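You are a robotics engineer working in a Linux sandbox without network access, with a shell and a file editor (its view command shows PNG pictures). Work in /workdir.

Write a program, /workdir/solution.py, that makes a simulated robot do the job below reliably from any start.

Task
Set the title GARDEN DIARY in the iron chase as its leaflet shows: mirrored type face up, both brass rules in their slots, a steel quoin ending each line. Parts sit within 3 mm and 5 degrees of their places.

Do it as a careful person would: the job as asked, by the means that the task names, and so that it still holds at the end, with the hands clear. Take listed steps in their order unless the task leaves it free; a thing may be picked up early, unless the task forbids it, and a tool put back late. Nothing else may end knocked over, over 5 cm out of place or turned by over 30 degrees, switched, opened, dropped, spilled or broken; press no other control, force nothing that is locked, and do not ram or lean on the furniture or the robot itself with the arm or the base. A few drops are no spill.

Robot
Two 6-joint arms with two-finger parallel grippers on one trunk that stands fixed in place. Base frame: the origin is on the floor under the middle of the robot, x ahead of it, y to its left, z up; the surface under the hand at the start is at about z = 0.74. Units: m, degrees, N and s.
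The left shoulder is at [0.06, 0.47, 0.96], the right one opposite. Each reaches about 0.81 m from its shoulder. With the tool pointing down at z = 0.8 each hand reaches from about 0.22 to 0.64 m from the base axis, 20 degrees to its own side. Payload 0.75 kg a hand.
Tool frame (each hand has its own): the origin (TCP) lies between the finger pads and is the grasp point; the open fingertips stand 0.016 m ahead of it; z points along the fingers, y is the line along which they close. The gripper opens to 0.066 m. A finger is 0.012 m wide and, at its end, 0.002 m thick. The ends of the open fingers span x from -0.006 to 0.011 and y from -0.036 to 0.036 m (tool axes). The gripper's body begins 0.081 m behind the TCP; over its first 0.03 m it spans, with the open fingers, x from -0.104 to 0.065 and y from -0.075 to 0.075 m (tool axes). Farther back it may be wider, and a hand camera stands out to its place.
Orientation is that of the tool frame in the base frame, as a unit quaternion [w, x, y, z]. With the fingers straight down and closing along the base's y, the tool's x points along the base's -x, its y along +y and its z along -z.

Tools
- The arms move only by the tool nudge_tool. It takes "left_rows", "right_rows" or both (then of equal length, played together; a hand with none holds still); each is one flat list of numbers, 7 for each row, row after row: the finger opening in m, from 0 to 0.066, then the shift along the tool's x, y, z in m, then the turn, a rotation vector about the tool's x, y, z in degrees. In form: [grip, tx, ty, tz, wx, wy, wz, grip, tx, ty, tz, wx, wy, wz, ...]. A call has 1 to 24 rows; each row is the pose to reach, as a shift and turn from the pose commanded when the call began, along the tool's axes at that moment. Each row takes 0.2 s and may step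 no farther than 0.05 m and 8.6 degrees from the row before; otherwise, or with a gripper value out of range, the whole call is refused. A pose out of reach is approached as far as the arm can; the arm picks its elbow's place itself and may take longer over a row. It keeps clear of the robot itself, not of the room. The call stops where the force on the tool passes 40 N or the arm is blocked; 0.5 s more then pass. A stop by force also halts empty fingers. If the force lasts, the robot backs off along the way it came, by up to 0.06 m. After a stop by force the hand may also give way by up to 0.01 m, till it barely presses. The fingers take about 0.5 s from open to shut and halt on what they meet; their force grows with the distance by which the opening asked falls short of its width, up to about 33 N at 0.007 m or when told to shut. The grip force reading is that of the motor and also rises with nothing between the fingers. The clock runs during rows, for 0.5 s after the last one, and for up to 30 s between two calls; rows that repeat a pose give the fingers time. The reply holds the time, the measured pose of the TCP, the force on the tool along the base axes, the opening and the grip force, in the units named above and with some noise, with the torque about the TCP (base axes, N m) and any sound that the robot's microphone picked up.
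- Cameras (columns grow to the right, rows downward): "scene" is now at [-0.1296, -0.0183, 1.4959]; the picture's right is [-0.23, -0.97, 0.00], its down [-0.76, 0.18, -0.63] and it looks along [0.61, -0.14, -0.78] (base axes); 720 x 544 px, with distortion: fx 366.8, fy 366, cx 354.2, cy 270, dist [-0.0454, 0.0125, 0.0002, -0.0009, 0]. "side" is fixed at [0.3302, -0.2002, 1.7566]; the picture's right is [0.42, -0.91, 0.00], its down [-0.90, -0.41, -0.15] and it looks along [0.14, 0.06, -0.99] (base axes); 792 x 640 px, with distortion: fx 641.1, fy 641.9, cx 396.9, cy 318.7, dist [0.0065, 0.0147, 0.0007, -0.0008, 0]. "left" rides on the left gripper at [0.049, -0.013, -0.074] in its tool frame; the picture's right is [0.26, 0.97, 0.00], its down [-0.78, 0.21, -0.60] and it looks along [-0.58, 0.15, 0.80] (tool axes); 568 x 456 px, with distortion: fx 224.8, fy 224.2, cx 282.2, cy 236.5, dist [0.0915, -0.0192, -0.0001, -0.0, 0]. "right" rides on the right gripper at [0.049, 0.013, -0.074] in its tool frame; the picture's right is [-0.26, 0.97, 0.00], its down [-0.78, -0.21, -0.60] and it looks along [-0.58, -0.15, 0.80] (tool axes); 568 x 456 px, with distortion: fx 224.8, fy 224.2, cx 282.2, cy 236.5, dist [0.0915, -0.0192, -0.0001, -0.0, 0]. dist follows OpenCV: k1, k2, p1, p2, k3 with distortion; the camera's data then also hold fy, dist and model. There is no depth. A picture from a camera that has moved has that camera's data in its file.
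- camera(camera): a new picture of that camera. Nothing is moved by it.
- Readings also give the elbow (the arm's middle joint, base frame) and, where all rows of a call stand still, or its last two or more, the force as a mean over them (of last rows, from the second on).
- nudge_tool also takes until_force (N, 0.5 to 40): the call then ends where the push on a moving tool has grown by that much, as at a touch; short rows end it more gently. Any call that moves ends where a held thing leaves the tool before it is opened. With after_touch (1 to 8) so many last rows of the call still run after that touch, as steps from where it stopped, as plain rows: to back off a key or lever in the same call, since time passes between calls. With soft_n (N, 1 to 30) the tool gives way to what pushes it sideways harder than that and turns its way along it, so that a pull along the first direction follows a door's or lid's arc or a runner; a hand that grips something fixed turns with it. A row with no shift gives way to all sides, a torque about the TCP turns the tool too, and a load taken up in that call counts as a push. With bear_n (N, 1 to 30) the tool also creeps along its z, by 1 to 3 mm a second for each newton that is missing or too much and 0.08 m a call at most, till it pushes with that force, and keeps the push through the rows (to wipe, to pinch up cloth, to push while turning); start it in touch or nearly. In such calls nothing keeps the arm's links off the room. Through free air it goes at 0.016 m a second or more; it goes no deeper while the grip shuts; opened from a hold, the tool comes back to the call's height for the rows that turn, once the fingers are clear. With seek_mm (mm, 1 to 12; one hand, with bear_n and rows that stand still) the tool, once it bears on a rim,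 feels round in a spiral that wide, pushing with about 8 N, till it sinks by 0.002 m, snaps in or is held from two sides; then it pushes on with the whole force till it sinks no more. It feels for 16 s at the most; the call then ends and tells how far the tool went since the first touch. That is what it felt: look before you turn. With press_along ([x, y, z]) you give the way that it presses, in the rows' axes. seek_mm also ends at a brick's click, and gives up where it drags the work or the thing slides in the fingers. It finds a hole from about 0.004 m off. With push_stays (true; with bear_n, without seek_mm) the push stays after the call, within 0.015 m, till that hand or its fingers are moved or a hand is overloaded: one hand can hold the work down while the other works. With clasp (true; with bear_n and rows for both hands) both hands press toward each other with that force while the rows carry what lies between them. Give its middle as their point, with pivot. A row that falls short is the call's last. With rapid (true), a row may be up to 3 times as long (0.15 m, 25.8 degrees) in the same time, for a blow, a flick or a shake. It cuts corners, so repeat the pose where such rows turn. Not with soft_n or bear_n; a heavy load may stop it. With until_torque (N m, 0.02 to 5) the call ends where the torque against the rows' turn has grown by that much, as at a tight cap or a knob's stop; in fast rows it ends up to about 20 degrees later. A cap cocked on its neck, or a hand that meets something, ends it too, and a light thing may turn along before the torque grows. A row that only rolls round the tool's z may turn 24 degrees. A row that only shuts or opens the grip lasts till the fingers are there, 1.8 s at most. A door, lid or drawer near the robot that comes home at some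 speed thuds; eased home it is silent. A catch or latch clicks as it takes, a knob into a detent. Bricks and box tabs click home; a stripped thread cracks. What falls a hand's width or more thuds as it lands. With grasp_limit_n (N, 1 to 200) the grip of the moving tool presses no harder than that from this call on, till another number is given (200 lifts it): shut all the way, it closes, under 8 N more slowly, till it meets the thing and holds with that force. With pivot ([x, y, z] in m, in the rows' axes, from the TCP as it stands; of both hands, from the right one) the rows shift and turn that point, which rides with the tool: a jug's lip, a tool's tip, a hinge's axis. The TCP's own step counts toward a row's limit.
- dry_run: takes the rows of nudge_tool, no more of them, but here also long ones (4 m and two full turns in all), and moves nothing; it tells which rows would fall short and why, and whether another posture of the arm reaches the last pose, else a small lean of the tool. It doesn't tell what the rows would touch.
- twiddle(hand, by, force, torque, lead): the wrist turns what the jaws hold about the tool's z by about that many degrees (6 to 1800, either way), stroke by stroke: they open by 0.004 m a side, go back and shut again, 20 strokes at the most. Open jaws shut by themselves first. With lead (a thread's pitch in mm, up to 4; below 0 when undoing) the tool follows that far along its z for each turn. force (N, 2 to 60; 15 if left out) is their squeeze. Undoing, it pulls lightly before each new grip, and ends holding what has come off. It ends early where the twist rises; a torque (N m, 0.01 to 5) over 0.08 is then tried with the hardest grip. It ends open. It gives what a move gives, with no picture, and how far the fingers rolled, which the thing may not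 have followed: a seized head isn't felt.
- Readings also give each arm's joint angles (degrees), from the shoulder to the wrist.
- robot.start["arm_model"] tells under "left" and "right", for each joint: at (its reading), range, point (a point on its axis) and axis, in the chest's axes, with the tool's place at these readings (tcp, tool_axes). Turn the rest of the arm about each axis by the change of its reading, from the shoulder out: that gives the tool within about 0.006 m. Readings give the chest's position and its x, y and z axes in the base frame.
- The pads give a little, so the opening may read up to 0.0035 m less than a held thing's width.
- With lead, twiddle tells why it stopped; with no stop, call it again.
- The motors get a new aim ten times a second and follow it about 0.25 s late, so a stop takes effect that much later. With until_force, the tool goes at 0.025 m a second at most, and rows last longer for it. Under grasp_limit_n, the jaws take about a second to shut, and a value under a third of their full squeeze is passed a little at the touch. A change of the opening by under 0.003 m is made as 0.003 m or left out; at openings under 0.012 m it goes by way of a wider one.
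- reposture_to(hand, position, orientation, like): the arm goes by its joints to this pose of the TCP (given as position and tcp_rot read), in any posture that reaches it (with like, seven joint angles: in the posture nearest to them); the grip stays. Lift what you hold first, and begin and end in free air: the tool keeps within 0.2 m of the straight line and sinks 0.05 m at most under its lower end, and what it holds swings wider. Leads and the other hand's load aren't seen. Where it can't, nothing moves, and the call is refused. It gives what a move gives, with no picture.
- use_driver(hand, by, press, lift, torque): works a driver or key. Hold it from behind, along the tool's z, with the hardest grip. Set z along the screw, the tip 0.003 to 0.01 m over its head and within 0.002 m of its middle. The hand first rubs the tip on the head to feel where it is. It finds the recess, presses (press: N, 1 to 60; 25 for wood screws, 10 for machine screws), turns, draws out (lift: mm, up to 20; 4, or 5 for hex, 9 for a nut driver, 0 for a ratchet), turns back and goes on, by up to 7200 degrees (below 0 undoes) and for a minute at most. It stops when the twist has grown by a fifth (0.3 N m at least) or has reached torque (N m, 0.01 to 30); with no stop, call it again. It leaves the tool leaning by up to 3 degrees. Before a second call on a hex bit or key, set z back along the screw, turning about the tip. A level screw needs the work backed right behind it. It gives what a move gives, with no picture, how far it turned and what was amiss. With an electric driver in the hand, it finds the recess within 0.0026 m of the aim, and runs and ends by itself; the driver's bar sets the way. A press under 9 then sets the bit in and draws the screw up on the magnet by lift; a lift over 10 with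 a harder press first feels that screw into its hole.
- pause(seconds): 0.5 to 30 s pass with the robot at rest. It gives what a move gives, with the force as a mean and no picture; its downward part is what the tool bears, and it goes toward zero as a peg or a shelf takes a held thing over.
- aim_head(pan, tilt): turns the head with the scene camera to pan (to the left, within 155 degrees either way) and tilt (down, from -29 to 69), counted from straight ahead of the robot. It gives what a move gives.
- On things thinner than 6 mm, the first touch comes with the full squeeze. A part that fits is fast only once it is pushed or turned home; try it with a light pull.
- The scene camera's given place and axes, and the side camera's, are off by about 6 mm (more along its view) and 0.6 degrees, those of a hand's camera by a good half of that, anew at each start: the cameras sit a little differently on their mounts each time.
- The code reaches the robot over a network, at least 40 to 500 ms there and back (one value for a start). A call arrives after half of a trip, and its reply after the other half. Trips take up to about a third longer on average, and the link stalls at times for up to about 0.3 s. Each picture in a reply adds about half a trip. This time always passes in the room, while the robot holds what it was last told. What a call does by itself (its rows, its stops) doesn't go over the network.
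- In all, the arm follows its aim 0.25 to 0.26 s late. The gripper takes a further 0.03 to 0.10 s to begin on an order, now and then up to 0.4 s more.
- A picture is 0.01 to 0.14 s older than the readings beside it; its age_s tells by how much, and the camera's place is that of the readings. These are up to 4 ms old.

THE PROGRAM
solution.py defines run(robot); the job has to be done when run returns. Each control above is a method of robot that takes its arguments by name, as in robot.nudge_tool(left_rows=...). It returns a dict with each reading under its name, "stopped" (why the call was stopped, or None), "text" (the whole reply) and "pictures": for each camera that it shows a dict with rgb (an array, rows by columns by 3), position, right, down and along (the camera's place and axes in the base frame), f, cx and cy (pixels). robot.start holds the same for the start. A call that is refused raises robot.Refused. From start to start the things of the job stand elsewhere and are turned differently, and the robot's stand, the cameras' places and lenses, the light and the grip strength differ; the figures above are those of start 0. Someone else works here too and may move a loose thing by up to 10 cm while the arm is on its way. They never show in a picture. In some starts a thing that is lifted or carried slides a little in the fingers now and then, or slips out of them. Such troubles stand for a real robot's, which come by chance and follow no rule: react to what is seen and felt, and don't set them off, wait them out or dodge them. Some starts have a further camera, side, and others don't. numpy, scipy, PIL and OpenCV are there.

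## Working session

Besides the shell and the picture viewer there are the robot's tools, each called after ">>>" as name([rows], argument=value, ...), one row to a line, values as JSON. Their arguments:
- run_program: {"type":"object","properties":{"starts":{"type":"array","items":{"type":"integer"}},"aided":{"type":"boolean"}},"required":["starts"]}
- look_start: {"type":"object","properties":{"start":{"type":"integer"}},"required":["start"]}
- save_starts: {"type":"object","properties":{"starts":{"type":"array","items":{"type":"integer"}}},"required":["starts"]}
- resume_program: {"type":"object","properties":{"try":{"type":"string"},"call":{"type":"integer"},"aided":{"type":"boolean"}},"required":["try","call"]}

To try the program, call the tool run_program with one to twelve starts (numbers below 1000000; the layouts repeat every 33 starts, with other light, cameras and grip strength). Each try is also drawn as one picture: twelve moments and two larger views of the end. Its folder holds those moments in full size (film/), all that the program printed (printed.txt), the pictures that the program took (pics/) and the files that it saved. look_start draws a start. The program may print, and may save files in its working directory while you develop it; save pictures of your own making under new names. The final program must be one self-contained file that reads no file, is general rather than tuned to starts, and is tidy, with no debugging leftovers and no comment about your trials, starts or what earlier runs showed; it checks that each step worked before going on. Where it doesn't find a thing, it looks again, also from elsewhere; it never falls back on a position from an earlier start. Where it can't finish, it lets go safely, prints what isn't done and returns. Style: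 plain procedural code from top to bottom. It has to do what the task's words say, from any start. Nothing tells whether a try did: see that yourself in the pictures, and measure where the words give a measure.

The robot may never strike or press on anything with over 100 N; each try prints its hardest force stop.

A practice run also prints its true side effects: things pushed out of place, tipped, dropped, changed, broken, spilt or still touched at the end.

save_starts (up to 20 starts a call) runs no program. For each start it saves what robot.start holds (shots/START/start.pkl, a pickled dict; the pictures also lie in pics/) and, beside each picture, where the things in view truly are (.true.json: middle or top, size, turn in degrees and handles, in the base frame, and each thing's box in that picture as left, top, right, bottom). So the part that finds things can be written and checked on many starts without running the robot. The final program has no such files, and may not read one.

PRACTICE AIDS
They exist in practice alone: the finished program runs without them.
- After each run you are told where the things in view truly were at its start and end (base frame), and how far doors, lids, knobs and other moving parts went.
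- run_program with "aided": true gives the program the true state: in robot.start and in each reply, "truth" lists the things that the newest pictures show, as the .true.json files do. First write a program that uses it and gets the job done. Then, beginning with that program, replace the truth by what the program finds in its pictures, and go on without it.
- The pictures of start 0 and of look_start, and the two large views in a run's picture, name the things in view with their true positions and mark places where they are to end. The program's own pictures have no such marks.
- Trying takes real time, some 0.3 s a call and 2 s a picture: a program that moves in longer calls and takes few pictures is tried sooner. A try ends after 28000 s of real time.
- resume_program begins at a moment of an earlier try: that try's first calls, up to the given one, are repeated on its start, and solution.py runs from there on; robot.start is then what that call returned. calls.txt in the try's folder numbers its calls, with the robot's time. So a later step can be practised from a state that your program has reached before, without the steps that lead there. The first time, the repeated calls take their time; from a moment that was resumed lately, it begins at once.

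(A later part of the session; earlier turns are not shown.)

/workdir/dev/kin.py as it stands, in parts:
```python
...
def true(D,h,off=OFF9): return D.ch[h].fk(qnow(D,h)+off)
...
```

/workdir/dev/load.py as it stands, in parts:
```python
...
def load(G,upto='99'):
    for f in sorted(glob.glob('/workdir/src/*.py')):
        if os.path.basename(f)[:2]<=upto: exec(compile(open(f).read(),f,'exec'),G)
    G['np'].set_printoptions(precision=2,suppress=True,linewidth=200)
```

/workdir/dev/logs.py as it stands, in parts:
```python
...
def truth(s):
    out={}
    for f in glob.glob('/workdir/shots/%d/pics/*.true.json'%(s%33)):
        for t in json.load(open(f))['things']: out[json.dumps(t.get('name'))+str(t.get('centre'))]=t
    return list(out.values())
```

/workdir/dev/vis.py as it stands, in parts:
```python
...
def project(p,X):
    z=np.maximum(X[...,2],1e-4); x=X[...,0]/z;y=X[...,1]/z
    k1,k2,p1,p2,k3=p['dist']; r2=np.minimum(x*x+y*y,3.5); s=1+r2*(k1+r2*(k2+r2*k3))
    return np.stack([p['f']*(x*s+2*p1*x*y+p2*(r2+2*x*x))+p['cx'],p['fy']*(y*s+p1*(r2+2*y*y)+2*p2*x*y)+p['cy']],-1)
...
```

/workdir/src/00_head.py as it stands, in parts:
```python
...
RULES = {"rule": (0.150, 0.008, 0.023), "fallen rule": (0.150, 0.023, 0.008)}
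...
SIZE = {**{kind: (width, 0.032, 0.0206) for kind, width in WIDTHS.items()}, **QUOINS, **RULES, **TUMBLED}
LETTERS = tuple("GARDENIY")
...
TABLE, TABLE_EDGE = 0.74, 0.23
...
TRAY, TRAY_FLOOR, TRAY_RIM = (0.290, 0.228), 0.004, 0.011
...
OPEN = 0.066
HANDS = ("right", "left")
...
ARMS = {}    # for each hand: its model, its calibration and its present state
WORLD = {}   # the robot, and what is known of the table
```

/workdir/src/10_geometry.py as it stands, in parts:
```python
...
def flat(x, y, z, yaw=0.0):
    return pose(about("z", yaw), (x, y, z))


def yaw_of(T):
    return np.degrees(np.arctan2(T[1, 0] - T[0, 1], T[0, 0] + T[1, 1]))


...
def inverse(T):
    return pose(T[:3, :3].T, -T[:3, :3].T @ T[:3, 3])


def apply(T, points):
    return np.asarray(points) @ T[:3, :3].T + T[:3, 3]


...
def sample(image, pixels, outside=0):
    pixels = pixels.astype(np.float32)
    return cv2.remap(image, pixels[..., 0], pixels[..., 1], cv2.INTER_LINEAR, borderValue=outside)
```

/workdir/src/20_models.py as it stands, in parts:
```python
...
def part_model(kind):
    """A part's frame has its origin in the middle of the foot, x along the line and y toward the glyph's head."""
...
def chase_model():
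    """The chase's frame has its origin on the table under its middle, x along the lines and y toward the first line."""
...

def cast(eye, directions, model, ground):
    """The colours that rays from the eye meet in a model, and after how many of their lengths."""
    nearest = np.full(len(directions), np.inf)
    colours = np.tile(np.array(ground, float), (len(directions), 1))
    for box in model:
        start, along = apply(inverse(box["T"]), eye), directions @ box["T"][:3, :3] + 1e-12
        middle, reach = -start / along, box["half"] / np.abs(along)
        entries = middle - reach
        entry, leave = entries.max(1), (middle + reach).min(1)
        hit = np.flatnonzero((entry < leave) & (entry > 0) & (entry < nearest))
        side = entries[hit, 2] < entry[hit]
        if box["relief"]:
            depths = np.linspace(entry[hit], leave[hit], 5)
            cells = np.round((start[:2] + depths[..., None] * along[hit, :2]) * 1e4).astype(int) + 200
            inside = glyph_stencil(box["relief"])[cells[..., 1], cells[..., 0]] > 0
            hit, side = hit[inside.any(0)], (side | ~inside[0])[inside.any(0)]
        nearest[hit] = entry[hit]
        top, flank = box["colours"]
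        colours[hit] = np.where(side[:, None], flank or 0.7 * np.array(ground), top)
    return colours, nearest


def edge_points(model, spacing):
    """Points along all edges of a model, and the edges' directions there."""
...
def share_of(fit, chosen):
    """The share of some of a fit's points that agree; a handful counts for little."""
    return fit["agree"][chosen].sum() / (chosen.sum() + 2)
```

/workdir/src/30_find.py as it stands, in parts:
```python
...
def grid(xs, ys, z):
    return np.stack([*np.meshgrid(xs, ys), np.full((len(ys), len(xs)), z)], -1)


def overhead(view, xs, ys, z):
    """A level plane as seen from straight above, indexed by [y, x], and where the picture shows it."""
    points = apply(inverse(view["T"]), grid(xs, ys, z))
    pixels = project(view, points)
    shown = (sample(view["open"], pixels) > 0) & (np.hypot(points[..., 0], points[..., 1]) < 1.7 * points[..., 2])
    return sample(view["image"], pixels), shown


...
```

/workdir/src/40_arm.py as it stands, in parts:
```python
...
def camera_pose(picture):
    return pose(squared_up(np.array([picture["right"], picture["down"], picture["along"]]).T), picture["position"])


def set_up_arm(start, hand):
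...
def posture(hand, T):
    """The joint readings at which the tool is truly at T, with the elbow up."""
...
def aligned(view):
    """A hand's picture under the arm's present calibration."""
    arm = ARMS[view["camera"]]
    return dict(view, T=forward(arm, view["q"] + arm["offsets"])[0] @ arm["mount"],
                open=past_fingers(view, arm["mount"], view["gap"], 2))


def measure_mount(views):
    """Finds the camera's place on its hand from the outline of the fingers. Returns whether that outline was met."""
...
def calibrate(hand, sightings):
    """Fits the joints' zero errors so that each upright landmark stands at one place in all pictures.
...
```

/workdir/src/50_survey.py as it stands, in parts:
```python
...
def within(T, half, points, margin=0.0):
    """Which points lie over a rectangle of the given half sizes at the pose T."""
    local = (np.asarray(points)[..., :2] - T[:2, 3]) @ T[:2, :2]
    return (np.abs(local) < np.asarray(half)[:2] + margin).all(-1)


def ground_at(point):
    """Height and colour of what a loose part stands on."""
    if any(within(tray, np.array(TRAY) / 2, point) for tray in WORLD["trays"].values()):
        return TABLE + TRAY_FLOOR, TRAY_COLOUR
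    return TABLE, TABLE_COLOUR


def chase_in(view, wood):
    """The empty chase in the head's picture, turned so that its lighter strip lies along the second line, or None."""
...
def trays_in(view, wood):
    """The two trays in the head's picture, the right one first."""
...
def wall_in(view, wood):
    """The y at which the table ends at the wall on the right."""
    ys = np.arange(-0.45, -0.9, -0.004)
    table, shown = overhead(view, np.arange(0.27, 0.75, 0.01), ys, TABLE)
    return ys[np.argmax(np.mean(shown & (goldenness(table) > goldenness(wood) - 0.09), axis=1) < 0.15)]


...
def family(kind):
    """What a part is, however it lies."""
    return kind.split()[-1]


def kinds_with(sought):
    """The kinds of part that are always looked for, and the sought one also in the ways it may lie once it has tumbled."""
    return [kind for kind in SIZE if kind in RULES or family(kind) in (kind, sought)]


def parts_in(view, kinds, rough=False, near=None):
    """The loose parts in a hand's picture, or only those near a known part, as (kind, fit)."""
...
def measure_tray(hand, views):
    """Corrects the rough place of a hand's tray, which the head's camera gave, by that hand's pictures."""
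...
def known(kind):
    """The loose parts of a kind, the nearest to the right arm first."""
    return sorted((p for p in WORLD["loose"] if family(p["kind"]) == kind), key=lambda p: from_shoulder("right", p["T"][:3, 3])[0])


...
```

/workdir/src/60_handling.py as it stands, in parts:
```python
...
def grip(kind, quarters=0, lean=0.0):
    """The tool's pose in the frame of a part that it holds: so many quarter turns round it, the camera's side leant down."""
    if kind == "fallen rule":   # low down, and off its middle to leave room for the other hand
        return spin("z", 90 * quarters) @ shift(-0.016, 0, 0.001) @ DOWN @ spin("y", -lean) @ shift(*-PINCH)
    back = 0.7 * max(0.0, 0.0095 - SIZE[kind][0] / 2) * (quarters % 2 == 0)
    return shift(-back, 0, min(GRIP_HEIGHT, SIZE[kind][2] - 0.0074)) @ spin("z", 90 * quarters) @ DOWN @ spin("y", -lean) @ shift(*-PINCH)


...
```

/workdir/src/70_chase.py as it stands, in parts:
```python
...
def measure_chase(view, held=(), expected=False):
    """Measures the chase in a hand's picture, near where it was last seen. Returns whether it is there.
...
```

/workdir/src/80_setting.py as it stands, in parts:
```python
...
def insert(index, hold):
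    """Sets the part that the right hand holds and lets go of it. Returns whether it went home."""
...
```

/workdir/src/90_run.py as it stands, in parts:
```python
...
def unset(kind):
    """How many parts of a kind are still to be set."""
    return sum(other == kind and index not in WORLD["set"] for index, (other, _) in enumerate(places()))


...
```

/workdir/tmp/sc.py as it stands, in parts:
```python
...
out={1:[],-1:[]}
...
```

```bash
cd /workdir && cat src/80_setting.py; cat dev/tail.py; cat dev/mkexp.sh; cat build.sh; python - <<'EOF'
import cv2,numpy as np
ims=[cv2.imread('/workdir/runs/077_start472/pics/%03d_left.png'%n) for n in (552,554,556,560,565,567)]
cv2.imwrite('/workdir/tmp/a.png',np.vstack([np.hstack(ims[:3]),np.hstack(ims[3:])]))
EOF
```

```text
# ---------------------------------------------------------------- setting a part in the chase

def measure_held(view, kind, hold):
    """The grip as the right hand's picture shows it; a part may have slid in the fingers. A rule shows too little of itself."""
    if kind == "rule":
        return hold
    seen = inverse(hold @ ARMS["right"]["mount"])
    near, far = (fit_model(view, seen, part_model(kind), leeway, reaches, ground=FURNITURE[0], spacing=0.001) for leeway, reaches in (
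        ((0.001, 0.0003, 0.001, 0.004, 0.015, 0.004), (5, 3, 2)), ((0.005, 0.0003, 0.005, 0.004, 0.15, 0.004), (16, 10, 5, 2))))
    fit = far if far["share"] > near["share"] + 0.08 else near
    return centred(inverse(ARMS["right"]["mount"] @ fit["T"]), hold) if fit["share"] > 0.45 and fit["count"] > 30 else hold


def feel_held(place, hold):
    """The grip on a rule as it is felt: standing for a moment on the frame beside its slot levels it and tells its depth."""
    T = WORLD["chase"] @ shift(0, np.sign(place[1, 3]) * (INNER[1] + OUTER[1]) / 2, FRAME) @ hold
    move("right", shift(z=0.012) @ T)
    move("right", shift(z=-0.01) @ T, stride=0.003, dwell=1)
    return shift(z=min(tool_pose("right")[2, 3] - T[2, 3], 0.002)) @ hold


def shoulder_side(seat):
    return np.sign(apply(inverse(seat), ARMS["right"]["points"][0])[1])


def way_in(index, play=1):
    """Poses of a part on its way into its place, from where the hand takes its last look.

    Tilted, one edge dips in and finds the wall, then the part finds its end. A step gives that edge's distance from
    the end and from the wall, its height over the strips (mm), roll and pitch. Where a distance is negative the arm
    gives way, so each step also works a few millimetres off. A rule pivots between the fingertips, so it comes in
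    as steeply as the wrist allows, turned so that its end is first at the wall, and is rubbed home to and fro.
    With no play the part keeps its place along the line."""
    kind, place = places(spread=False)[index]
    rule = kind == "rule"
    if rule:
        steps = ((35, 3.5, 22, 10, 4), (10, 7, 4, 20, 12), (10, 6, -1, 20, 12), (10, -5, -7, 20, 12), (10, -3, -9, 10, 12),
                 (10, -1, -13, 0, 11), (-8, -1, -11, 0, 7), (-8, -2, -9, 0, 0), (12, -2, -9, 0, 0), (-10, -2, -9, 0, 0),
                 (-8, 0, -14, 0, 0), (9, 0, -14, 0, 0), (-7, 0, -14, 0, 0), (1, 0, -11, 0, 0))
    elif kind == "quoin":
        steps = ((8, 3.5, 22, 7, 0), (8, 3.5, 4, 7, 0), (-3, 3.5, 4, 7, 0), (-3, 3.5, -5, 7, 0), (-3, -4, -6, 7, 0),
                 (-2, -3, -8, 3, 0), (0, 0, -8, 0, 0), (6, 0, -8, 0, 0), (4, 0, -13, 0, 0))
    else:
        steps = ((8, 3.5, 22, 7, 0), (8, 3.5, 4, 7, 0), (8, 3.5, -5, 7, 0), (8, -4, -6, 7, 0), (7, -3, -8, 3, 0),
                 (6, 0, -8, 0, 0), (-2.5, 0, -8, 0, 0), (-1.5, 0, -13, 0, 0))
    seat = WORLD["chase"] @ place
    near = shoulder_side(seat)
    for side, share in ((near, 1), (near, 0.8), (near, 0.65), (near, 0.5), (-near, 1), (near, 0.4)):
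        corner = np.array(SIZE[kind]) * (0.5, 0.5 * side, 0)
        way = [seat @ shift(*corner + (-play * end / 1000, -side * wall / 1000, STRIP - BED + height / 1000))
               @ spin("z", 0.1 * rule * side * share * roll) @ spin("x", -side * share * roll) @ spin("y", share * pitch)
               @ shift(*-corner) for end, wall, height, roll, pitch in steps]
        if not rule or passable("right", [lifted(way[0] @ grip(kind)), *way @ grip(kind)]):
            break
    return way


def let_go(kind):
    here = tool_pose("right")
    move("right", here, opening=SIZE[kind][1] + 0.009)
    move("right", shift(z=0.04) @ here, stride=0.01)


def insert(index, hold):
    """Sets the part that the right hand holds and lets go of it. Returns whether it went home."""
    kind, place = places()[index]
    just_found = False
    for _ in range(6):
        if not (travel("right", way_in(index)[0] @ hold) and holds("right", kind, hold)):
            return False
        view = look("right")
        hold = measure_held(view, kind, hold)
        held = placed(part_model(kind), inverse(hold))
        just_found = not (measure_chase(view, placed(held, tool_pose("right")), just_found) or just_found)
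        if just_found:
            find_chase(held)
        if not workable(WORLD["chase"], -2):
            return False
        if just_found:
            continue
        if kind == "rule":
            hold = feel_held(place, hold)
        first, *rest = (T @ hold for T in way_in(index)[1:])
        if not (holds("right", kind, hold) and settle("right", first, 0.0015) and holds("right", kind, hold)):
            continue
        move("right", *rest, stride=0.002, dwell=1)
        along, _, height = (inverse(WORLD["chase"] @ place) @ tool_pose("right") @ inverse(hold))[:3, 3]
        if height < 0.003 and abs(along) < (0.013 if kind == "rule" else 0.0055) and holds("right", kind, hold):
            let_go(kind)
            return True
    return False


def measure_seat(view, index):
    """A set part's pose in the chase, from a picture in which the chase is measured, or None if it is not seen there."""
    kind, stood = places()[index][0], WORLD["set"][index]
    leeway = (0.002, 0.0004, 0.004, 0.005, 0.06, 0.003) if kind == "rule" else (0.003, 0.002, 0.002, 0.03, 0.03, 0.05)
    fit = fit_model(view, inverse(view["T"]) @ WORLD["chase"] @ stood, part_model(kind), leeway,
                    (8, 4, 2), placed(chase_model() + set_parts_model(index), inverse(stood)), spacing=0.001)
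    return inverse(WORLD["chase"]) @ view["T"] @ fit["T"] if fit["share"] > 0.45 and fit["count"] > 30 else None


def strip_covered(view, place):
    """Whether brass lies on the near side of a slot. A rule that has fallen over there has the far edge of a seated one."""
    seat = inverse(view["T"]) @ WORLD["chase"] @ place
    beside = grid(np.linspace(-0.06, 0.06, 25), [0.008 * np.sign(inverse(seat)[1, 3])], STRIP - BED)
    return np.median(yellowness(sample(view["image"], project(view, apply(seat, beside))))) > 0.47


def seated(index, T):
    kind, place = places()[index]
    corners = np.array(SIZE[kind]) * [[x, y, 1] for x in (-0.5, 0.5) for y in (-0.5, 0.5)]
    off = apply(T, corners) - apply(place, corners)
    level = off[:, 2].max() < 0.004 and np.ptp(off[:, 2]) < 0.006 and lean_of(T) < 5
    return bool(level and (np.abs(off[:, :2]) < (0.005, 0.0025)).all())


def check_seat(index):
    """Looks at a set part, from other sides if need be, and notes where it stands. Returns whether it is seated.

    A rule is looked at aslant, so that its height shows."""
    kind, place = places()[index]
    side = shoulder_side(WORLD["chase"] @ place)
    slants = [spin("x", roll * side) @ shift(-back, 0, 0.08) for roll, back in ((-22, 0.03), (22, 0.03), (-12, 0.01), (12, 0.01))]
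    stations = (WORLD["chase"] @ place @ T @ grip(kind) for T in [shift(z=0.04)] * (kind != "rule") + slants)
    for T in itertools.islice((T for T in stations if reachable("right", T, -1)), 3):
        if off_by("right", T) > 0.01:
            travel("right", T, OPEN)
        view = look("right")
        seen = measure_seat(view, index) if measure_chase(view, expected=True) else None
        if seen is not None and not (kind == "rule" and strip_covered(view, place)):
            along = min(seen[0, 3], places(spread=False)[index][1][0, 3])
            WORLD["set"][index] = shift(along, *place[1:3, 3]) if seated(index, seen) else seen
            if seated(index, seen):
                return True
    return False


def straighten(index):
    """Frees a gripped part that has jammed with one edge up on the furniture. Returns the grip on it, or None.

    Lifted a little, it turns straight in the jaws, and it is led in again without leaving its neighbours."""
    kind, place = places()[index]
    jammed = WORLD["chase"] @ shift(WORLD["set"][index][0, 3], place[1, 3], (BED + STRIP) / 2)
    hold = centred(inverse(jammed) @ tool_pose("right"), grip(kind))
    move("right", *(T @ hold for T in way_in(index, play=0)[1:]), stride=0.002, dwell=1)
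    return hold if holds("right", kind, hold) else None


def grip_again(index):
    """Shuts the right hand on a part that stands in the chase. Returns the grip, or None if the hand stays empty.

    A rule's height shows badly in a picture, so it is gripped as low as if it were seated."""
    kind, place = places()[index]
    stood = place if kind == "rule" else WORLD["set"][index]
    from_chase = shift(*stood[:2, 3], max(stood[2, 3], BED)) @ grip(kind)
    for _ in range(3):
        if not travel("right", shift(z=HOVER) @ WORLD["chase"] @ from_chase, SIZE[kind][1] + 0.011):
            continue
        if not measure_chase(look("right"), expected=True):
            find_chase()
        elif settle("right", WORLD["chase"] @ from_chase, 0.002):
            hold = centred(inverse(WORLD["chase"] @ stood) @ tool_pose("right"), grip(kind))
            if not shut_on("right", kind, hold):
                hold = straighten(index) if kind != "rule" and 0 < ARMS["right"]["gap"] - SIZE[kind][1] < 0.007 else None
            if hold is not None:
                return hold
            let_go(kind)
    return None


# ---- dev logging (not part of the final program)
import pickle as _pk, time as _tm, traceback as _tb, builtins as _bi, copy as _cp
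np.set_printoptions(precision=2, suppress=True, linewidth=200)
LOG = []
def _state():
    return dict(arms=_cp.deepcopy(ARMS), world=_cp.deepcopy({k: v for k, v in WORLD.items() if k != 'robot'}))
class _Rec:
    def __init__(s, r): s.r = r; s.start = r.start; s.Refused = r.Refused; s.n = globals().get('_N0', 0)
    def __getattr__(s, k):
        def f(**kw):
            t = _tm.time(); rep = getattr(s.r, k)(**kw); s.n += 1
            LOG.append(dict(k='call', n=s.n, name=k, kw=kw, dt=_tm.time() - t, text=rep.get('text', '')[-1500:], r={a: b for a, b in rep.items() if a not in ('pictures', 'text')}))
            if rep.get('stopped'): print('STOPPED', s.n, rep['stopped'][:110])
            return rep
        return f
_look, _move = look, move
def look(camera):
    v = _look(camera)
    LOG.append(dict(k='view', n=WORLD['robot'].n, v={a: b for a, b in v.items() if a not in ('image', 'open', 'rgb')}, png=cv2.imencode('.png', v['rgb'])[1], **_state()))
    return v
def move(hand, *t, **kw):
    q0 = ARMS[hand]['q'].copy(); ok = _move(hand, *t, **kw); a = ARMS[hand]
    LOG.append(dict(k='move', n=WORLD['robot'].n, h=hand, q0=q0, q=a['q'].copy(), qa=backward(a, a['aim'], a['q']), goal=posture(hand, t[-1]) if t else q0, T=tool_pose(hand), targets=t, kw=kw, gap=a['gap'], ok=ok))
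    return ok
def _slim(x):
    if isinstance(x, dict): return 'view' if 'rgb' in x else {k: _slim(v) for k, v in x.items()}
    if isinstance(x, (list, tuple)): return [_slim(v) for v in x]
    return x
def _spy(name, state=False):
    fn = globals()[name]
    def f(*a, **kw):
        LOG.append(dict(k='in', name=name, n=WORLD['robot'].n, a=_slim(a), **(_state() if state else {})))
        r = fn(*a, **kw)
        LOG.append(dict(k='out', name=name, n=WORLD['robot'].n, a=_slim(a), r=_slim(r), chase=WORLD.get('chase'), cpu=_tm.process_time()))
        return r
    globals()[name] = f
for _n in 'slide_rule clear_chase stray_on_chase pick put_down insert fetch survey draw_chase_near search set_part go_over_work mend hand_over roll_over'.split():
    if _n in globals(): _spy(_n, True)
for _n in 'straighten feel_held measure_held measure_chase settle calibrate find_chase check_seat measure_seat grip_again ribbed_side ridged'.split():
    if _n in globals(): _spy(_n)
_fit = fit_model
def fit_model(view, guess, model, *a, **kw):
    r = _fit(view, guess, model, *a, **kw)
    LOG.append(dict(k='fit', n=WORLD['robot'].n, what='chase' if len(model) > 5 else model[-1]['relief'] or '%.0fx%.0f' % tuple(model[0]['half'][:2] * 2000), guess=guess, T=r['T'], share=r['share'], count=r['count']))
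    return r
def _wrap(fn):
    def run(robot):
        t0 = _tm.time(); c0 = _tm.process_time(); rec = _Rec(robot)
        try: fn(rec)
        except Exception: print(_tb.format_exc()[-900:])
        finally:
            print('calls', rec.n, 'pics', sum(e['k'] == 'view' for e in LOG), 'real', round(_tm.time() - t0), 'cpu', round(_tm.process_time() - c0))
            _pk.dump(dict(log=LOG, end=_state()), open('log.pkl', 'wb'))
    return run
#!/bin/bash
# mkexp.sh RUN CALL BODY [extra line] : dev build that resumes with the logged state
cd /workdir; (python dev/embed.py $1 $2; echo "_N0=$2"; echo "$4"; cat $3) > tmp/exp.py; ./build.sh dev tmp/exp.py
#!/bin/bash
# build.sh            -> final program ; build.sh dev [experiment.py] -> with logging
cd /workdir
python - "$@" <<'P'
import glob,sys
s='\n\n'.join(open(f).read() for f in sorted(glob.glob('src/*.py')))
if len(sys.argv)>1:
    s+=open('dev/tail.py').read()
    if len(sys.argv)>2: s+='\n'+open(sys.argv[2]).read()
    s+='\nrun = _wrap(run)\n'
open('solution.py','w').write(s);compile(s,'s','exec')
P
```

View /workdir/tmp/a.png

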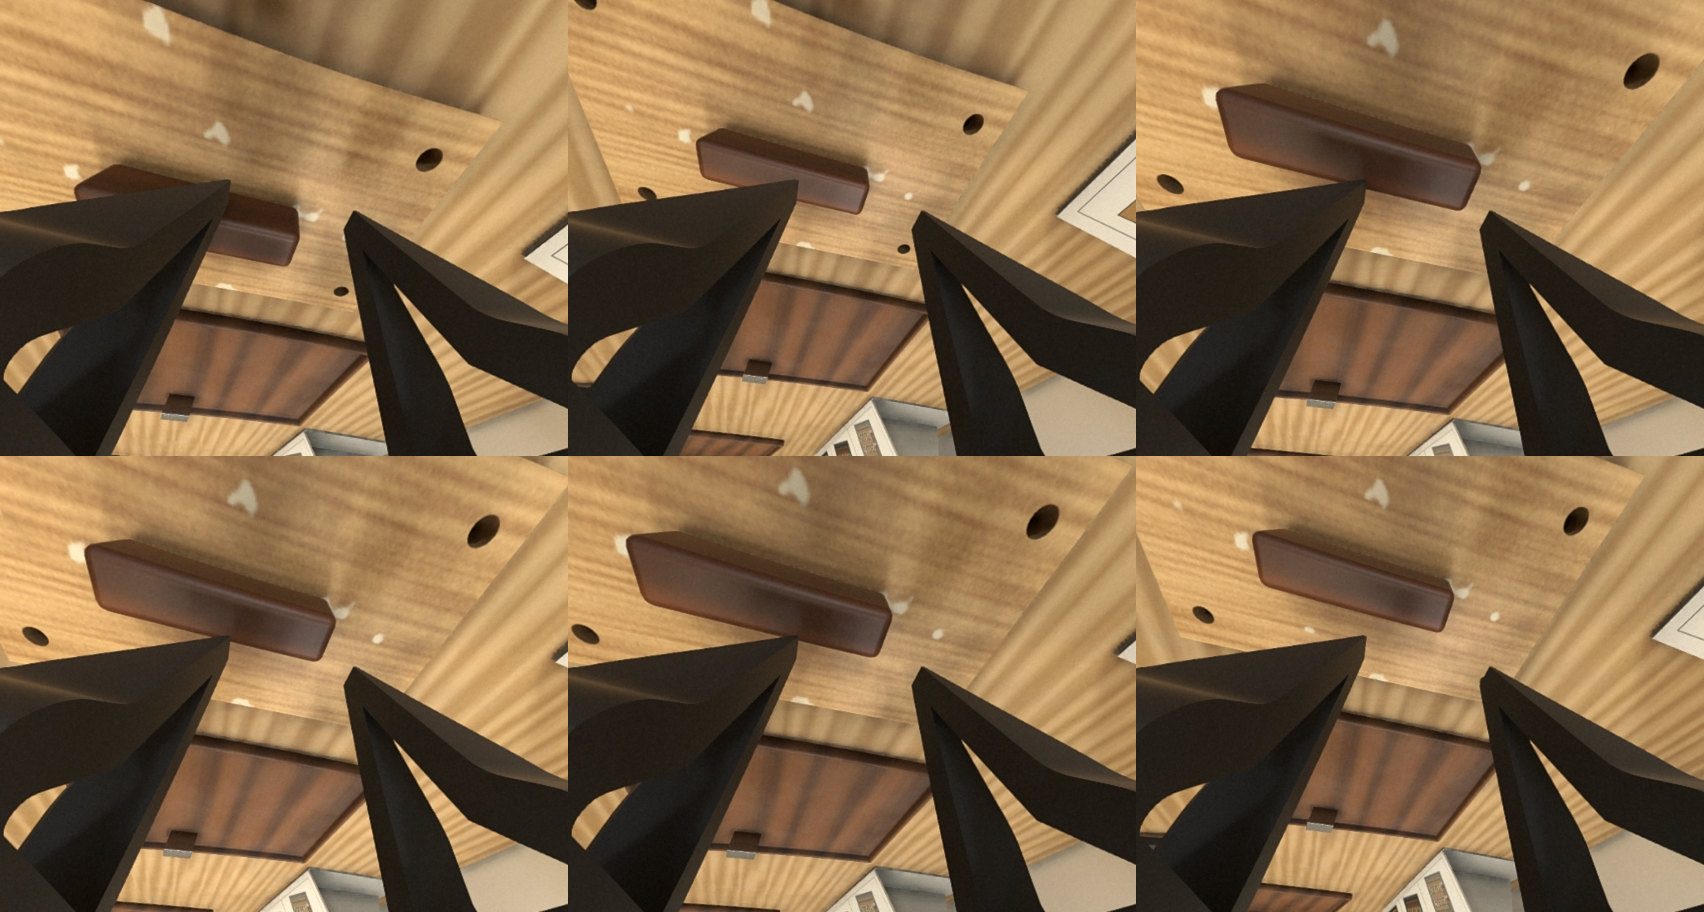

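>>> save_starts(starts=[472,473,474,475,476,477,478,479,480,481,482,483])

```text
shots/472: start.pkl, pics/000_scene.true.json, pics/000_right.true.json, pics/000_left.true.json, pics/000_side.true.json
shots/473: start.pkl, pics/000_scene.true.json, pics/000_right.true.json, pics/000_left.true.json, pics/000_side.true.json
shots/474: start.pkl, pics/000_scene.true.json, pics/000_right.true.json, pics/000_left.true.json, pics/000_side.true.json
shots/475: start.pkl, pics/000_scene.true.json, pics/000_right.true.json, pics/000_left.true.json, pics/000_side.true.json
shots/476: start.pkl, pics/000_scene.true.json, pics/000_right.true.json, pics/000_left.true.json, pics/000_side.true.json
shots/477: start.pkl, pics/000_scene.true.json, pics/000_right.true.json, pics/000_left.true.json, pics/000_side.true.json
shots/478: start.pkl, pics/000_scene.true.json, pics/000_right.true.json, pics/000_left.true.json, pics/000_side.true.json
shots/479: start.pkl, pics/000_scene.true.json, pics/000_right.true.json, pics/000_left.true.json, pics/000_side.true.json
shots/480: start.pkl, pics/000_scene.true.json, pics/000_right.true.json, pics/000_left.true.json, pics/000_side.true.json
shots/481: start.pkl, pics/000_scene.true.json, pics/000_right.true.json, pics/000_left.true.json, pics/000_side.true.json
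shots/482: start.pkl, pics/000_scene.true.json, pics/000_right.true.json, pics/000_left.true.json, pics/000_side.true.json
shots/483: start.pkl, pics/000_scene.true.json, pics/000_right.true.json, pics/000_left.true.json, pics/000_side.true.json
```

```bash
cd /workdir && cat runs/077_start472/pics/556_left.json; ls shots | tr '\n' ' '; ls runs | wc -l; for d in runs/*; do n=$(ls $d/pics 2>/dev/null | wc -l); l=$(ls -la $d/log.pkl 2>/dev/null | awk '{print $5}'); [ "$n" != 0 -o -n "$l" ] && echo -n "$(basename $d):$n:$((${l:-0}/1000000)) "; done; nproc; free -g
```

```text
{"position": [0.611, 0.4426, 0.8779], "right": [0.9874, 0.1582, 0.0093], "down": [0.1296, -0.8399, 0.5271], "along": [0.0912, -0.5192, -0.8498], "f": 224.8, "cx": 282.2, "cy": 236.5, "fy": 224.2, "dist": [0.0915, -0.0192, -0.0001, -0.0, 0], "model": "radial", "age_s": 0.028}0 1 10 11 12 13 14 15 16 17 18 19 2 20 21 22 23 24 25 26 27 28 29 3 30 300 301 302 303 304 305 306 307 308 309 31 310 311 312 313 314 315 316 317 318 319 32 4 472 473 474 475 476 477 478 479 480 481 482 483 5 6 7 8 9 214
002_start1:1:0 007_start9:0:20 009_start9:0:14 010_start9:0:0 011_start9:0:0 012_start9:0:10 013_start9:0:8 014_start9:0:23 015_start9:0:29 016_start9:0:31 017_start9:0:0 018_start9:0:10 019_start9:0:6 020_start101:0:36 020_start102:0:15 020_start104:0:33 021_start132:0:15 021_start133:0:12 021_start135:0:12 021_start136:0:13 021_start140:0:33 021_start144:0:11 021_start152:0:15 021_start154:0:2 021_start157:0:12 021_start164:0:29 022_start150:0:0 024_start167:0:37 024_start168:0:28 024_start169:0:38 024_start182:0:40 024_start185:0:8 025_start190:0:7 026_start177:0:1 027_start177:0:9 029_start182:0:24 030_start200:0:40 030_start201:0:3 030_start206:0:37 030_start208:0:40 032_start203:0:10 034_start255:0:11 035_start265:0:39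 043_start279:0:24 045_start400:0:40 045_start401:0:37 045_start404:0:36 045_start408:0:40 052_start441:0:15 053_start441:0:9 054_start441:0:19 055_start441:0:19 058_start432:0:12 059_start441:0:27 060_start440:0:7 061_start441:0:8 065_start459:0:1 066_start459:0:1 067_start458:0:4 068_start458:0:27 069_start459:0:33 071_start459:0:2 072_start459:0:34 073_start459:0:7 074_start441:0:10 075_start432:0:6 076_start462:0:38 076_start464:0:40 076_start466:0:39 076_start470:0:37 077_start472:250:0 077_start473:222:0 077_start474:214:0 077_start475:228:0 077_start476:240:0 077_start477:222:0 077_start478:214:0 077_start479:214:0 077_start480:222:0 077_start481:212:0 077_start482:232:0 077_start483:214:0 2
               total        used        free      shared  buff/cache   available
Mem:               3           0           3           0           0           3
Swap:              0           0           0
```

```bash
cd /workdir && export OPENBLAS_NUM_THREADS=1; cat > dev/replay.py <<'EOF'
# replay.py : rebuilds calibration offline from a run's pics/ (needs shots/START/start.pkl). use: exec(open(...).read()); boot('077',472)
import sys;sys.path.insert(0,'/workdir/dev');from load import *;load(globals(),'99');import json
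def pic(d,name,gap=OPEN):
    cam=name.split('_')[1];j=json.load(open(d+name+'.json'));v=dict(j,camera=cam,rgb=cv2.imread(d+name+'.png')[...,::-1].copy(),name=name);v['image']=v['rgb'].astype(np.float32)
    if cam in ARMS:
        a=ARMS[cam];T=camera_pose(v)@inverse(a['given_mount']);off=a['offsets'];a['offsets']=np.zeros(6);v['q']=posture(cam,T);a['offsets']=off;v['gap']=gap;return aligned(v)
    return dict(v,T=camera_pose(v),open=np.ones(v['rgb'].shape[:2],np.uint8))
def boot(run,s):
    d='/workdir/runs/%s_start%d/pics/'%(run,s);cache='/workdir/tmp/boot_%s_%d.pkl'%(run,s)
    names=sorted((os.path.basename(f)[:-5] for f in glob.glob(d+'*.json') if 'true' not in f),key=lambda n:int(n.split('_')[0]));names=[n for n in names if not n.startswith('000')]
    L=list(itertools.takewhile(lambda n:'right' not in n,names));R=names[len(L):len(L)+7];scene=[n for n in L if 'scene' in n][-1];L=[n for n in L if 'left' in n]
    if os.path.exists(cache):
        a,w=pickle.load(open(cache,'rb'));ARMS.update(a);WORLD.update(w);return d,names,dict(left=L,right=R)
    start=pickle.load(open('/workdir/shots/%d/start.pkl'%s,'rb'));WORLD.update(working=None,trays={},loose=[],missed=[],set={})
    for h in HANDS: set_up_arm(start,h)
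    view=pic(d,scene);wood=np.median(overhead(view,np.arange(0.245,0.29,0.005),np.arange(-0.45,0.2,0.005),TABLE)[0],axis=(0,1))
    WORLD.update(chase=chase_in(view,wood),trays=dict(zip(HANDS,trays_in(view,wood))),wall=wall_in(view,wood))
    for h,ns in (('left',L),('right',R)):
        views=[pic(d,n) for n in ns];measure_mount(views)
        S=[(v,f,k,TABLE+TRAY_FLOOR) for v in map(aligned,views) for k,f in parts_in(v,LETTERS,rough=True) if within(WORLD['trays'][h],np.array(TRAY)/2,(v['T']@f['T'])[:3,3],0.02)]
        calibrate(h,S);measure_tray(h,[aligned(v) for v in views])
    pickle.dump((ARMS,WORLD),open(cache,'wb'));return d,names,dict(left=L,right=R)
EOF
cat > tmp/ph.py <<'EOF'
exec(open('/workdir/dev/replay.py').read())
d,names,S=boot('077',472)
print({h:(T[:2,3],round(yaw_of(T))) for h,T in WORLD['trays'].items()})
for n in S['left']+S['right']+['552_left','554_left','556_left','560_left','565_left','567_left','571_left','573_left']:
    v=pic(d,n,OPEN if int(n[:3])<100 else 0.045)
    for k,f in parts_in(v,kinds_with(None if int(n[:3])<100 else 'quoin')):
        T=v['T']@f['T']
        if 'quoin' in k or ground_at(T[:3,3])[0]==TABLE: print(n,k,(T[:3,3]*1000).round(),round(yaw_of(T)),'share %.2f count %d merit %.0f'%(f['share'],f['count'],f['merit']),'tray' if ground_at(T[:3,3])[0]>TABLE else 'OFF')
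EOF
time python tmp/ph.py
```

```text
{'right': (array([ 0.49, -0.38]), 167), 'left': (array([0.61, 0.16]), 179)}
009_left quoin [564.  82. 742.] 83 share 1.00 count 75 merit 75 tray
011_left quoin [564.  84. 745.] 83 share 0.99 count 72 merit 68 tray
014_left quoin [564.  83. 745.] 83 share 0.90 count 57 merit 38 tray
021_left quoin [626. 416. 742.] 89 share 0.76 count 51 merit 17 OFF
024_left quoin [564.  85. 744.] 83 share 1.00 count 59 merit 59 tray
038_right quoin [ 404. -277.  746.] 80 share 1.00 count 70 merit 70 tray
041_right quoin [ 404. -276.  746.] 80 share 1.00 count 74 merit 74 tray
043_right quoin [ 405. -278.  748.] 80 share 0.97 count 71 merit 64 tray
554_left quoin [619. 389. 746.] 88 share 0.77 count 56 merit 19 OFF
556_left quoin [625. 386. 738.] 88 share 0.76 count 57 merit 19 OFF
560_left quoin [630. 385. 737.] 88 share 0.76 count 57 merit 19 OFF
real	0m35.477s
user	0m35.274s
sys	0m0.160s
```

```bash
cd /workdir && python - <<'EOF'
import json,glob
j=json.load(open('shots/472/pics/000_side.true.json'))
print(type(j), list(j)[:5] if isinstance(j,dict) else len(j))
for t in (j if isinstance(j,list) else j.get('things',j.values())): print(str(t)[:230])
EOF
```

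```text
<class 'dict'> ['time_s', 'things']
{'name': 'iron chase', 'centre': [0.529, -0.101, 0.748], 'size': [0.192, 0.16, 0.016], 'yaw': -82.0, 'tilt': 0, 'foot_top_z': [0.74, 0.756], 'box': [347, 248, 514, 400]}
{'name': 'letter g type', 'centre': [0.574, 0.155, 0.756], 'size': [0.024, 0.032, 0.023], 'yaw': -96.0, 'tilt': 0, 'foot_top_z': [0.744, 0.767], 'box': [272, 199, 300, 230]}
{'name': 'letter a type', 'centre': [0.467, -0.285, 0.756], 'size': [0.028, 0.032, 0.023], 'yaw': -109.0, 'tilt': 0, 'foot_top_z': [0.744, 0.767], 'box': [515, 408, 548, 440]}
{'name': 'letter r type', 'centre': [0.64, 0.1, 0.756], 'size': [0.02, 0.032, 0.023], 'yaw': -98.0, 'tilt': 0, 'foot_top_z': [0.744, 0.767], 'box': [330, 178, 355, 207]}
{'name': 'letter d type', 'centre': [0.521, -0.353, 0.756], 'size': [0.023, 0.032, 0.023], 'yaw': -97.0, 'tilt': 0, 'foot_top_z': [0.744, 0.767], 'box': [579, 397, 609, 427]}
{'name': 'letter e type', 'centre': [0.507, 0.211, 0.756], 'size': [0.018, 0.032, 0.023], 'yaw': -88.0, 'tilt': 0, 'foot_top_z': [0.744, 0.767], 'box': [217, 222, 241, 251]}
{'name': 'letter n type', 'centre': [0.388, -0.322, 0.756], 'size': [0.026, 0.032, 0.023], 'yaw': -104.0, 'tilt': 0, 'foot_top_z': [0.744, 0.767], 'box': [516, 475, 548, 507]}
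{'name': 'leaf ornament', 'centre': [0.376, -0.375, 0.756], 'size': [0.017, 0.032, 0.023], 'yaw': -110.0, 'tilt': 0, 'foot_top_z': [0.744, 0.767], 'box': [550, 504, 578, 532]}
{'name': 'letter d type', 'centre': [0.505, 0.103, 0.756], 'size': [0.023, 0.032, 0.023], 'yaw': -92.0, 'tilt': 0, 'foot_top_z': [0.744, 0.767], 'box': [281, 257, 308, 287]}
{'name': 'letter i type', 'centre': [0.533, -0.3, 0.756], 'size': [0.013, 0.032, 0.023], 'yaw': -99.0, 'tilt': 0, 'foot_top_z': [0.744, 0.767], 'box': [550, 374, 575, 399]}
{'name': 'letter a type', 'centre': [0.575, 0.209, 0.756], 'size': [0.028, 0.032, 0.023], 'yaw': -90.0, 'tilt': 0, 'foot_top_z': [0.744, 0.767], 'box': [238, 181, 268, 213]}
{'name': 'letter r type', 'centre': [0.442, -0.39, 0.756], 'size': [0.02, 0.032, 0.023], 'yaw': -105.0, 'tilt': 0, 'foot_top_z': [0.744, 0.767], 'box': [580, 464, 610, 492]}
{'name': 'letter y type', 'centre': [0.506, 0.157, 0.756], 'size': [0.022, 0.032, 0.023], 'yaw': -91.0, 'tilt': 0, 'foot_top_z': [0.744, 0.767], 'box': [248, 239, 275, 269]}
{'name': 'leaf ornament', 'centre': [0.454, -0.338, 0.756], 'size': [0.017, 0.032, 0.023], 'yaw': -105.0, 'tilt': 0, 'foot_top_z': [0.744, 0.767], 'box': [549, 438, 577, 464]}
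{'name': 'brass rule', 'centre': [0.452, -0.444, 0.756], 'size': [0.15, 0.008, 0.023], 'yaw': -13.0, 'tilt': 0, 'foot_top_z': [0.744, 0.767], 'box': [596, 444, 674, 538]}
{'name': 'steel quoin', 'centre': [0.572, 0.101, 0.755], 'size': [0.022, 0.032, 0.021], 'yaw': -96.0, 'tilt': 0, 'foot_top_z': [0.744, 0.765], 'box': [306, 217, 331, 246]}
```

```bash
cd /workdir && export OPENBLAS_NUM_THREADS=1; cat > tmp/lay.py <<'EOF'
exec(open('/workdir/dev/replay.py').read())
ims=[]
for s in range(33):
    d='/workdir/shots/%d/pics/'%s;n='000_side' if os.path.exists(d+'000_side.json') else '000_scene'
    v=pic(d,n);xs=np.arange(0.15,0.95,0.005);ys=np.arange(-0.7,0.8,0.005)
    im=overhead(v,xs,ys,TABLE+0.01)[0].transpose(1,0,2)[::-1,::-1,::-1].astype(np.uint8).copy();cv2.putText(im,str(s),(3,14),0,.5,(0,255,0),1);ims.append(im)
while len(ims)%5: ims.append(ims[0]*0)
cv2.imwrite('/workdir/tmp/a.png',np.vstack([np.hstack(ims[k:k+5]) for k in range(0,len(ims),5)]))
EOF
python tmp/lay.py
```

```text
(no output)
```

View /workdir/tmp/a.png

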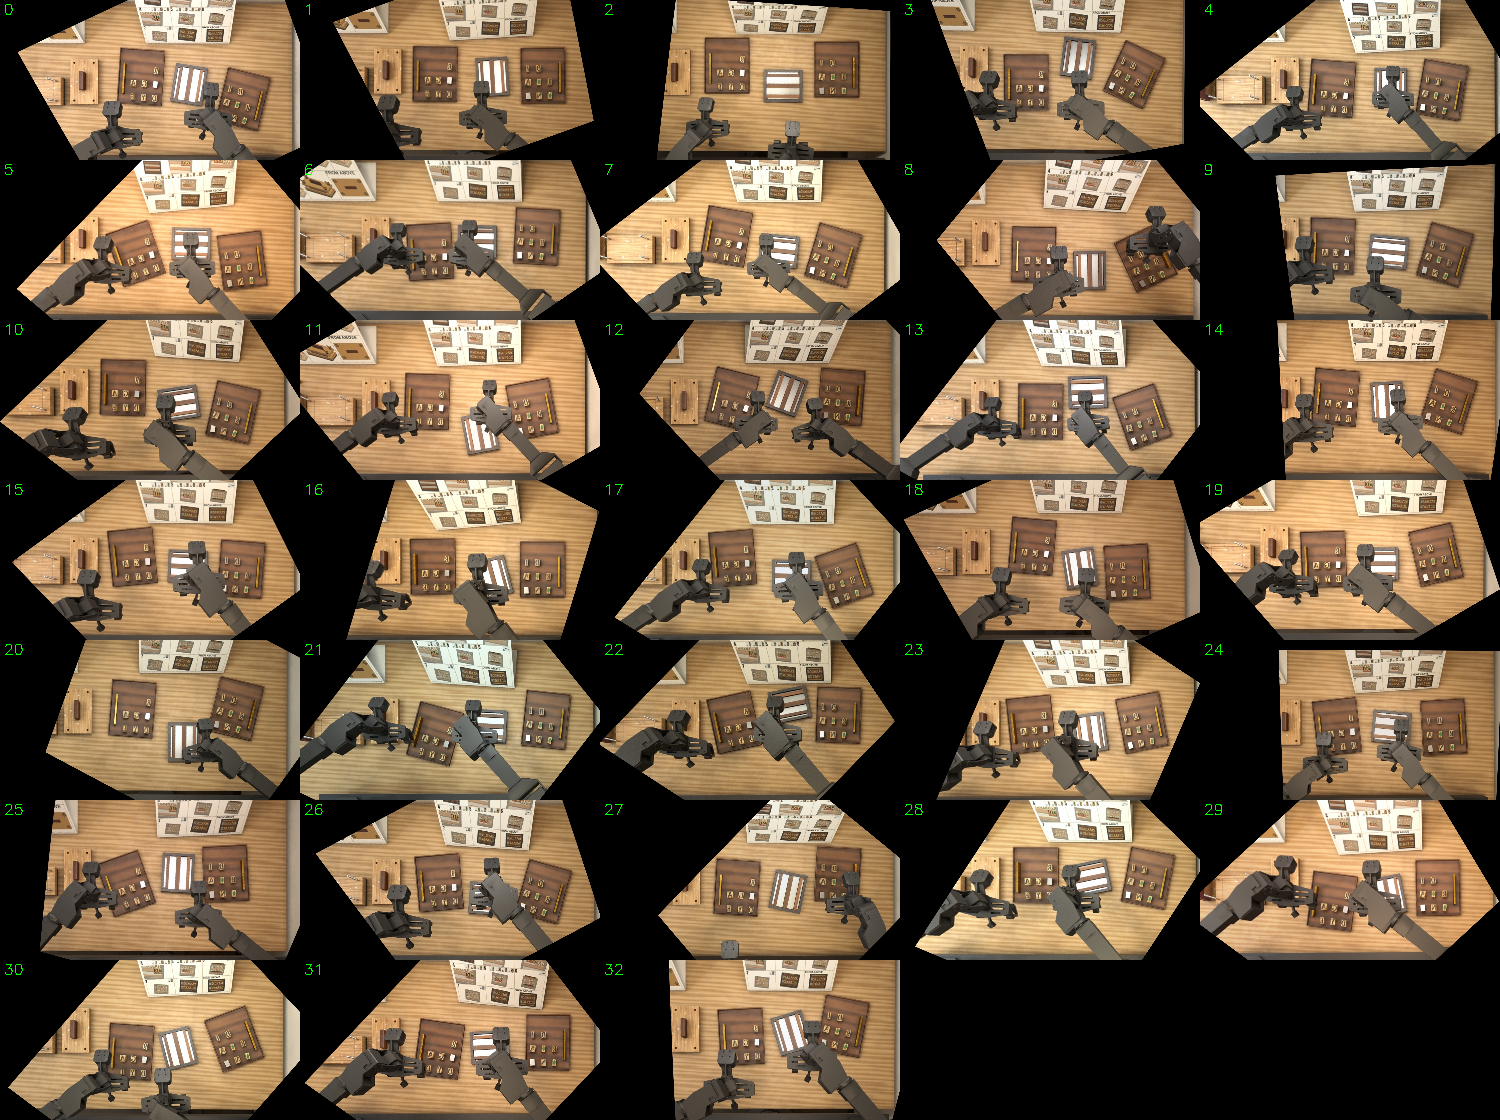

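```bash
cd /workdir && export OPENBLAS_NUM_THREADS=1; cat > tmp/ph2.py <<'EOF'
exec(open('/workdir/dev/replay.py').read())
for s in map(int,sys.argv[1:]):
    ARMS.clear();WORLD.clear();d,names,S=boot('077',s)
    for n in S['left']+S['right']+(['554_left','556_left','560_left'] if s==472 else []):
        v=pic(d,n,OPEN if int(n[:3])<100 else 0.045)
        for k,f in parts_in(v,kinds_with(None)):
            T=v['T']@f['T'];off=ground_at(T[:3,3])[0]==TABLE
            if 'quoin' in k or off:
                l,w,h=SIZE[k];top=sample(v['image'],project(v,apply(f['T'],grid(np.linspace(-0.47,0.47,29)*l,np.array([-0.3,0,0.3])*w,h))))[:,6:-6]
                print(s,n,k,(T[:3,3]*1000).round(),'share %.2f n %d merit %.0f'%(f['share'],f['count'],f['merit']),'rgb',np.median(top,axis=(0,1)).round(),'OFF' if off else '',flush=True)
EOF
(python tmp/ph2.py 472 473 474 475 476 477 > tmp/ph2a.txt 2>&1 & python tmp/ph2.py 478 479 480 481 482 483 > tmp/ph2b.txt 2>&1; wait); cat tmp/ph2a.txt tmp/ph2b.txt | grep -E "OFF|Error"; cat tmp/ph2?.txt | grep -v OFF | awk 'NR%4==0'
```

```text
472 021_left quoin [626. 416. 742.] share 0.76 n 51 merit 17 rgb [118.  96.  84.] OFF
472 554_left quoin [619. 389. 746.] share 0.77 n 56 merit 19 rgb [113.  89.  79.] OFF
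472 556_left quoin [625. 386. 738.] share 0.76 n 57 merit 19 rgb [88. 72. 64.] OFF
472 560_left quoin [630. 385. 737.] share 0.76 n 57 merit 19 rgb [96. 78. 69.] OFF
481 011_left quoin [430. -65. 738.] share 0.73 n 52 merit 15 rgb [102.  77.  62.] OFF
472 024_left quoin [564.  85. 744.] share 1.00 n 59 merit 59 rgb [254. 255. 253.] 
473 009_left quoin [510.  88. 746.] share 0.86 n 69 merit 38 rgb [179. 168. 152.] 
473 028_right quoin [ 394. -308.  742.] share 1.00 n 71 merit 71 rgb [254. 239. 204.] 
474 011_left quoin [508.  66. 748.] share 0.99 n 73 merit 69 rgb [230. 219. 203.] 
474 038_right quoin [ 471. -346.  743.] share 1.00 n 57 merit 57 rgb [255. 252. 219.] 
475 011_left quoin [455.   4. 742.] share 0.99 n 74 merit 70 rgb [236. 233. 214.] 
475 028_right quoin [ 343. -372.  748.] share 1.00 n 74 merit 74 rgb [195. 179. 152.] 
476 019_left quoin [510.  52. 746.] share 1.00 n 57 merit 57 rgb [249. 244. 234.] 
477 011_left quoin [543.  56. 744.] share 0.99 n 75 merit 71 rgb [253. 253. 247.] 
477 038_right quoin [ 409. -320.  743.] share 1.00 n 48 merit 48 rgb [242. 231. 202.] 
478 012_left quoin [472.  56. 747.] share 0.99 n 70 merit 66 rgb [221. 221. 220.] 
478 028_right quoin [ 392. -322.  748.] share 1.00 n 69 merit 69 rgb [228. 247. 240.] 
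478 043_right quoin [ 392. -324.  748.] share 0.73 n 57 merit 16 rgb [164. 177. 173.] 
479 016_left quoin [526.  49. 742.] share 0.93 n 68 merit 51 rgb [254. 237. 214.] 
480 011_left quoin [579.  69. 745.] share 0.99 n 73 merit 69 rgb [255. 254. 241.] 
481 011_left quoin [495.  73. 745.] share 1.00 n 74 merit 74 rgb [255. 228. 196.] 
481 041_right quoin [ 449. -336.  745.] share 0.84 n 63 merit 31 rgb [217. 191. 160.] 
482 014_left quoin [582.  82. 744.] share 1.00 n 58 merit 58 rgb [240. 232. 214.] 
483 009_left quoin [428.  52. 745.] share 1.00 n 71 merit 71 rgb [200. 182. 166.] 
483 024_left quoin [428.  52. 743.] share 1.00 n 110 merit 110 rgb [243. 239. 234.] 
```

```bash
cd /workdir && export OPENBLAS_NUM_THREADS=1; cat > tmp/sur.py <<'EOF'
import sys;sys.path.insert(0,'/workdir/dev');from load import *;load(globals(),'99')
for f in sorted(glob.glob('/workdir/runs/0[3-7]*/log.pkl')):
    try: L=pickle.load(open(f,'rb'))['log']
    except Exception as e: print(f,'bad');continue
    seen=set();out=[]
    for e in L:
        if 'world' in e and 'loose' in e['world'] and isinstance(e['world'].get('set'),dict):
            WORLD.clear();WORLD.update(e['world'])
            for kind in {family(p['kind']) for p in WORLD['loose']}:
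                P=sorted(known(kind),key=lambda p:-p.get('merit',0))
                for p in P[unset(kind):]:
                    key=(p['kind'],*(p['T'][:2,3]*50).round())
                    if key not in seen: seen.add(key);out.append('%d:%s(%.0f,%.0f) m%.0f vs %s%s'%(e['n'],p['kind'],*p['T'][:2,3]*1000,p['merit'],[round(q['merit']) for q in P[:unset(kind)]],' tray' if p['T'][2,3]>0.742 else ''))
    print(f.split('/')[-2],out)
EOF
python tmp/sur.py | cut -c1-330
```

```text
Traceback (most recent call last):
  File "/workdir/tmp/sur.py", line 10, in <module>
    P=sorted(known(kind),key=lambda p:-p.get('merit',0))
             ~~~~~^^^^^^
  File "/workdir/src/50_survey.py", line 224, in known
    return sorted((p for p in WORLD["loose"] if family(p["kind"]) == kind), key=lambda p: from_shoulder("right", p["T"][:3, 3])[0])
  File "/workdir/src/50_survey.py", line 224, in <lambda>
    return sorted((p for p in WORLD["loose"] if family(p["kind"]) == kind), key=lambda p: from_shoulder("right", p["T"][:3, 3])[0])
                                                                                          ~~~~~~~~~~~~~^^^^^^^^^^^^^^^^^^^^^^^^
  File "/workdir/src/40_arm.py", line 56, in from_shoulder
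    x, y = np.asarray(point)[:2] - ARMS[hand]["points"][0, :2]
                                   ~~~~^^^^^^
KeyError: 'right'
```

```bash
cd /workdir && export OPENBLAS_NUM_THREADS=1; cat > tmp/ru.py <<'EOF'
exec(open('/workdir/dev/replay.py').read())
d,names,S=boot('077',472);WORLD['chase']=flat(.353,-.118,TABLE,-84)
def draw(v,T,model,im,c):
    for p in project(v,apply(T,edge_points(model,0.003)[0])):
        if abs(p).max()<2000: cv2.circle(im,tuple((p*1.4).round().astype(int).tolist()),1,c,-1)
ims=[]
for n in ('434_right','515_right'):
    v=pic(d,n,0.026);im=cv2.resize(v['rgb'][...,::-1],None,fx=1.4,fy=1.4)
    for k,f in parts_in(v,RULES):
        T=v['T']@f['T'];print(n,k,(T[:3,3]*1000).round(),yaw_of(T),f['share'],f['count'],share_of(f,np.abs(f['directions'][:,0])<0.1));draw(v,f['T'],part_model(k),im,(255,0,0))
    ims.append(im)
for n in ('443_right','521_right'):
    v=pic(d,n,0.006);im=cv2.resize(v['rgb'][...,::-1],None,fx=1.4,fy=1.4);draw(v,inverse(grip('rule')@ARMS['right']['mount']),part_model('rule'),im,(255,0,0))
    print([measure_chase(v,expected=True) for _ in range(3)],WORLD['chase'][:3,3]*1000,yaw_of(WORLD['chase']));draw(v,inverse(v['T'])@WORLD['chase'],chase_model(),im,(0,255,0));ims.append(im)
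cv2.imwrite('/workdir/tmp/a.png',np.vstack([np.hstack(ims[:2]),np.hstack(ims[2:])]))
EOF
python tmp/ru.py
```

```text
434_right rule [337.  28. 737.] 177.7913412295137 0.7658730158730159 193 0.7659574468085106
515_right rule [ 277. -364.  738.] 89.87714152910691 0.8943396226415095 237 0.7936507936507936
[False, False, False] [ 353. -118.  740.] -84.0
[False, False, False] [ 353. -118.  740.] -84.0
```

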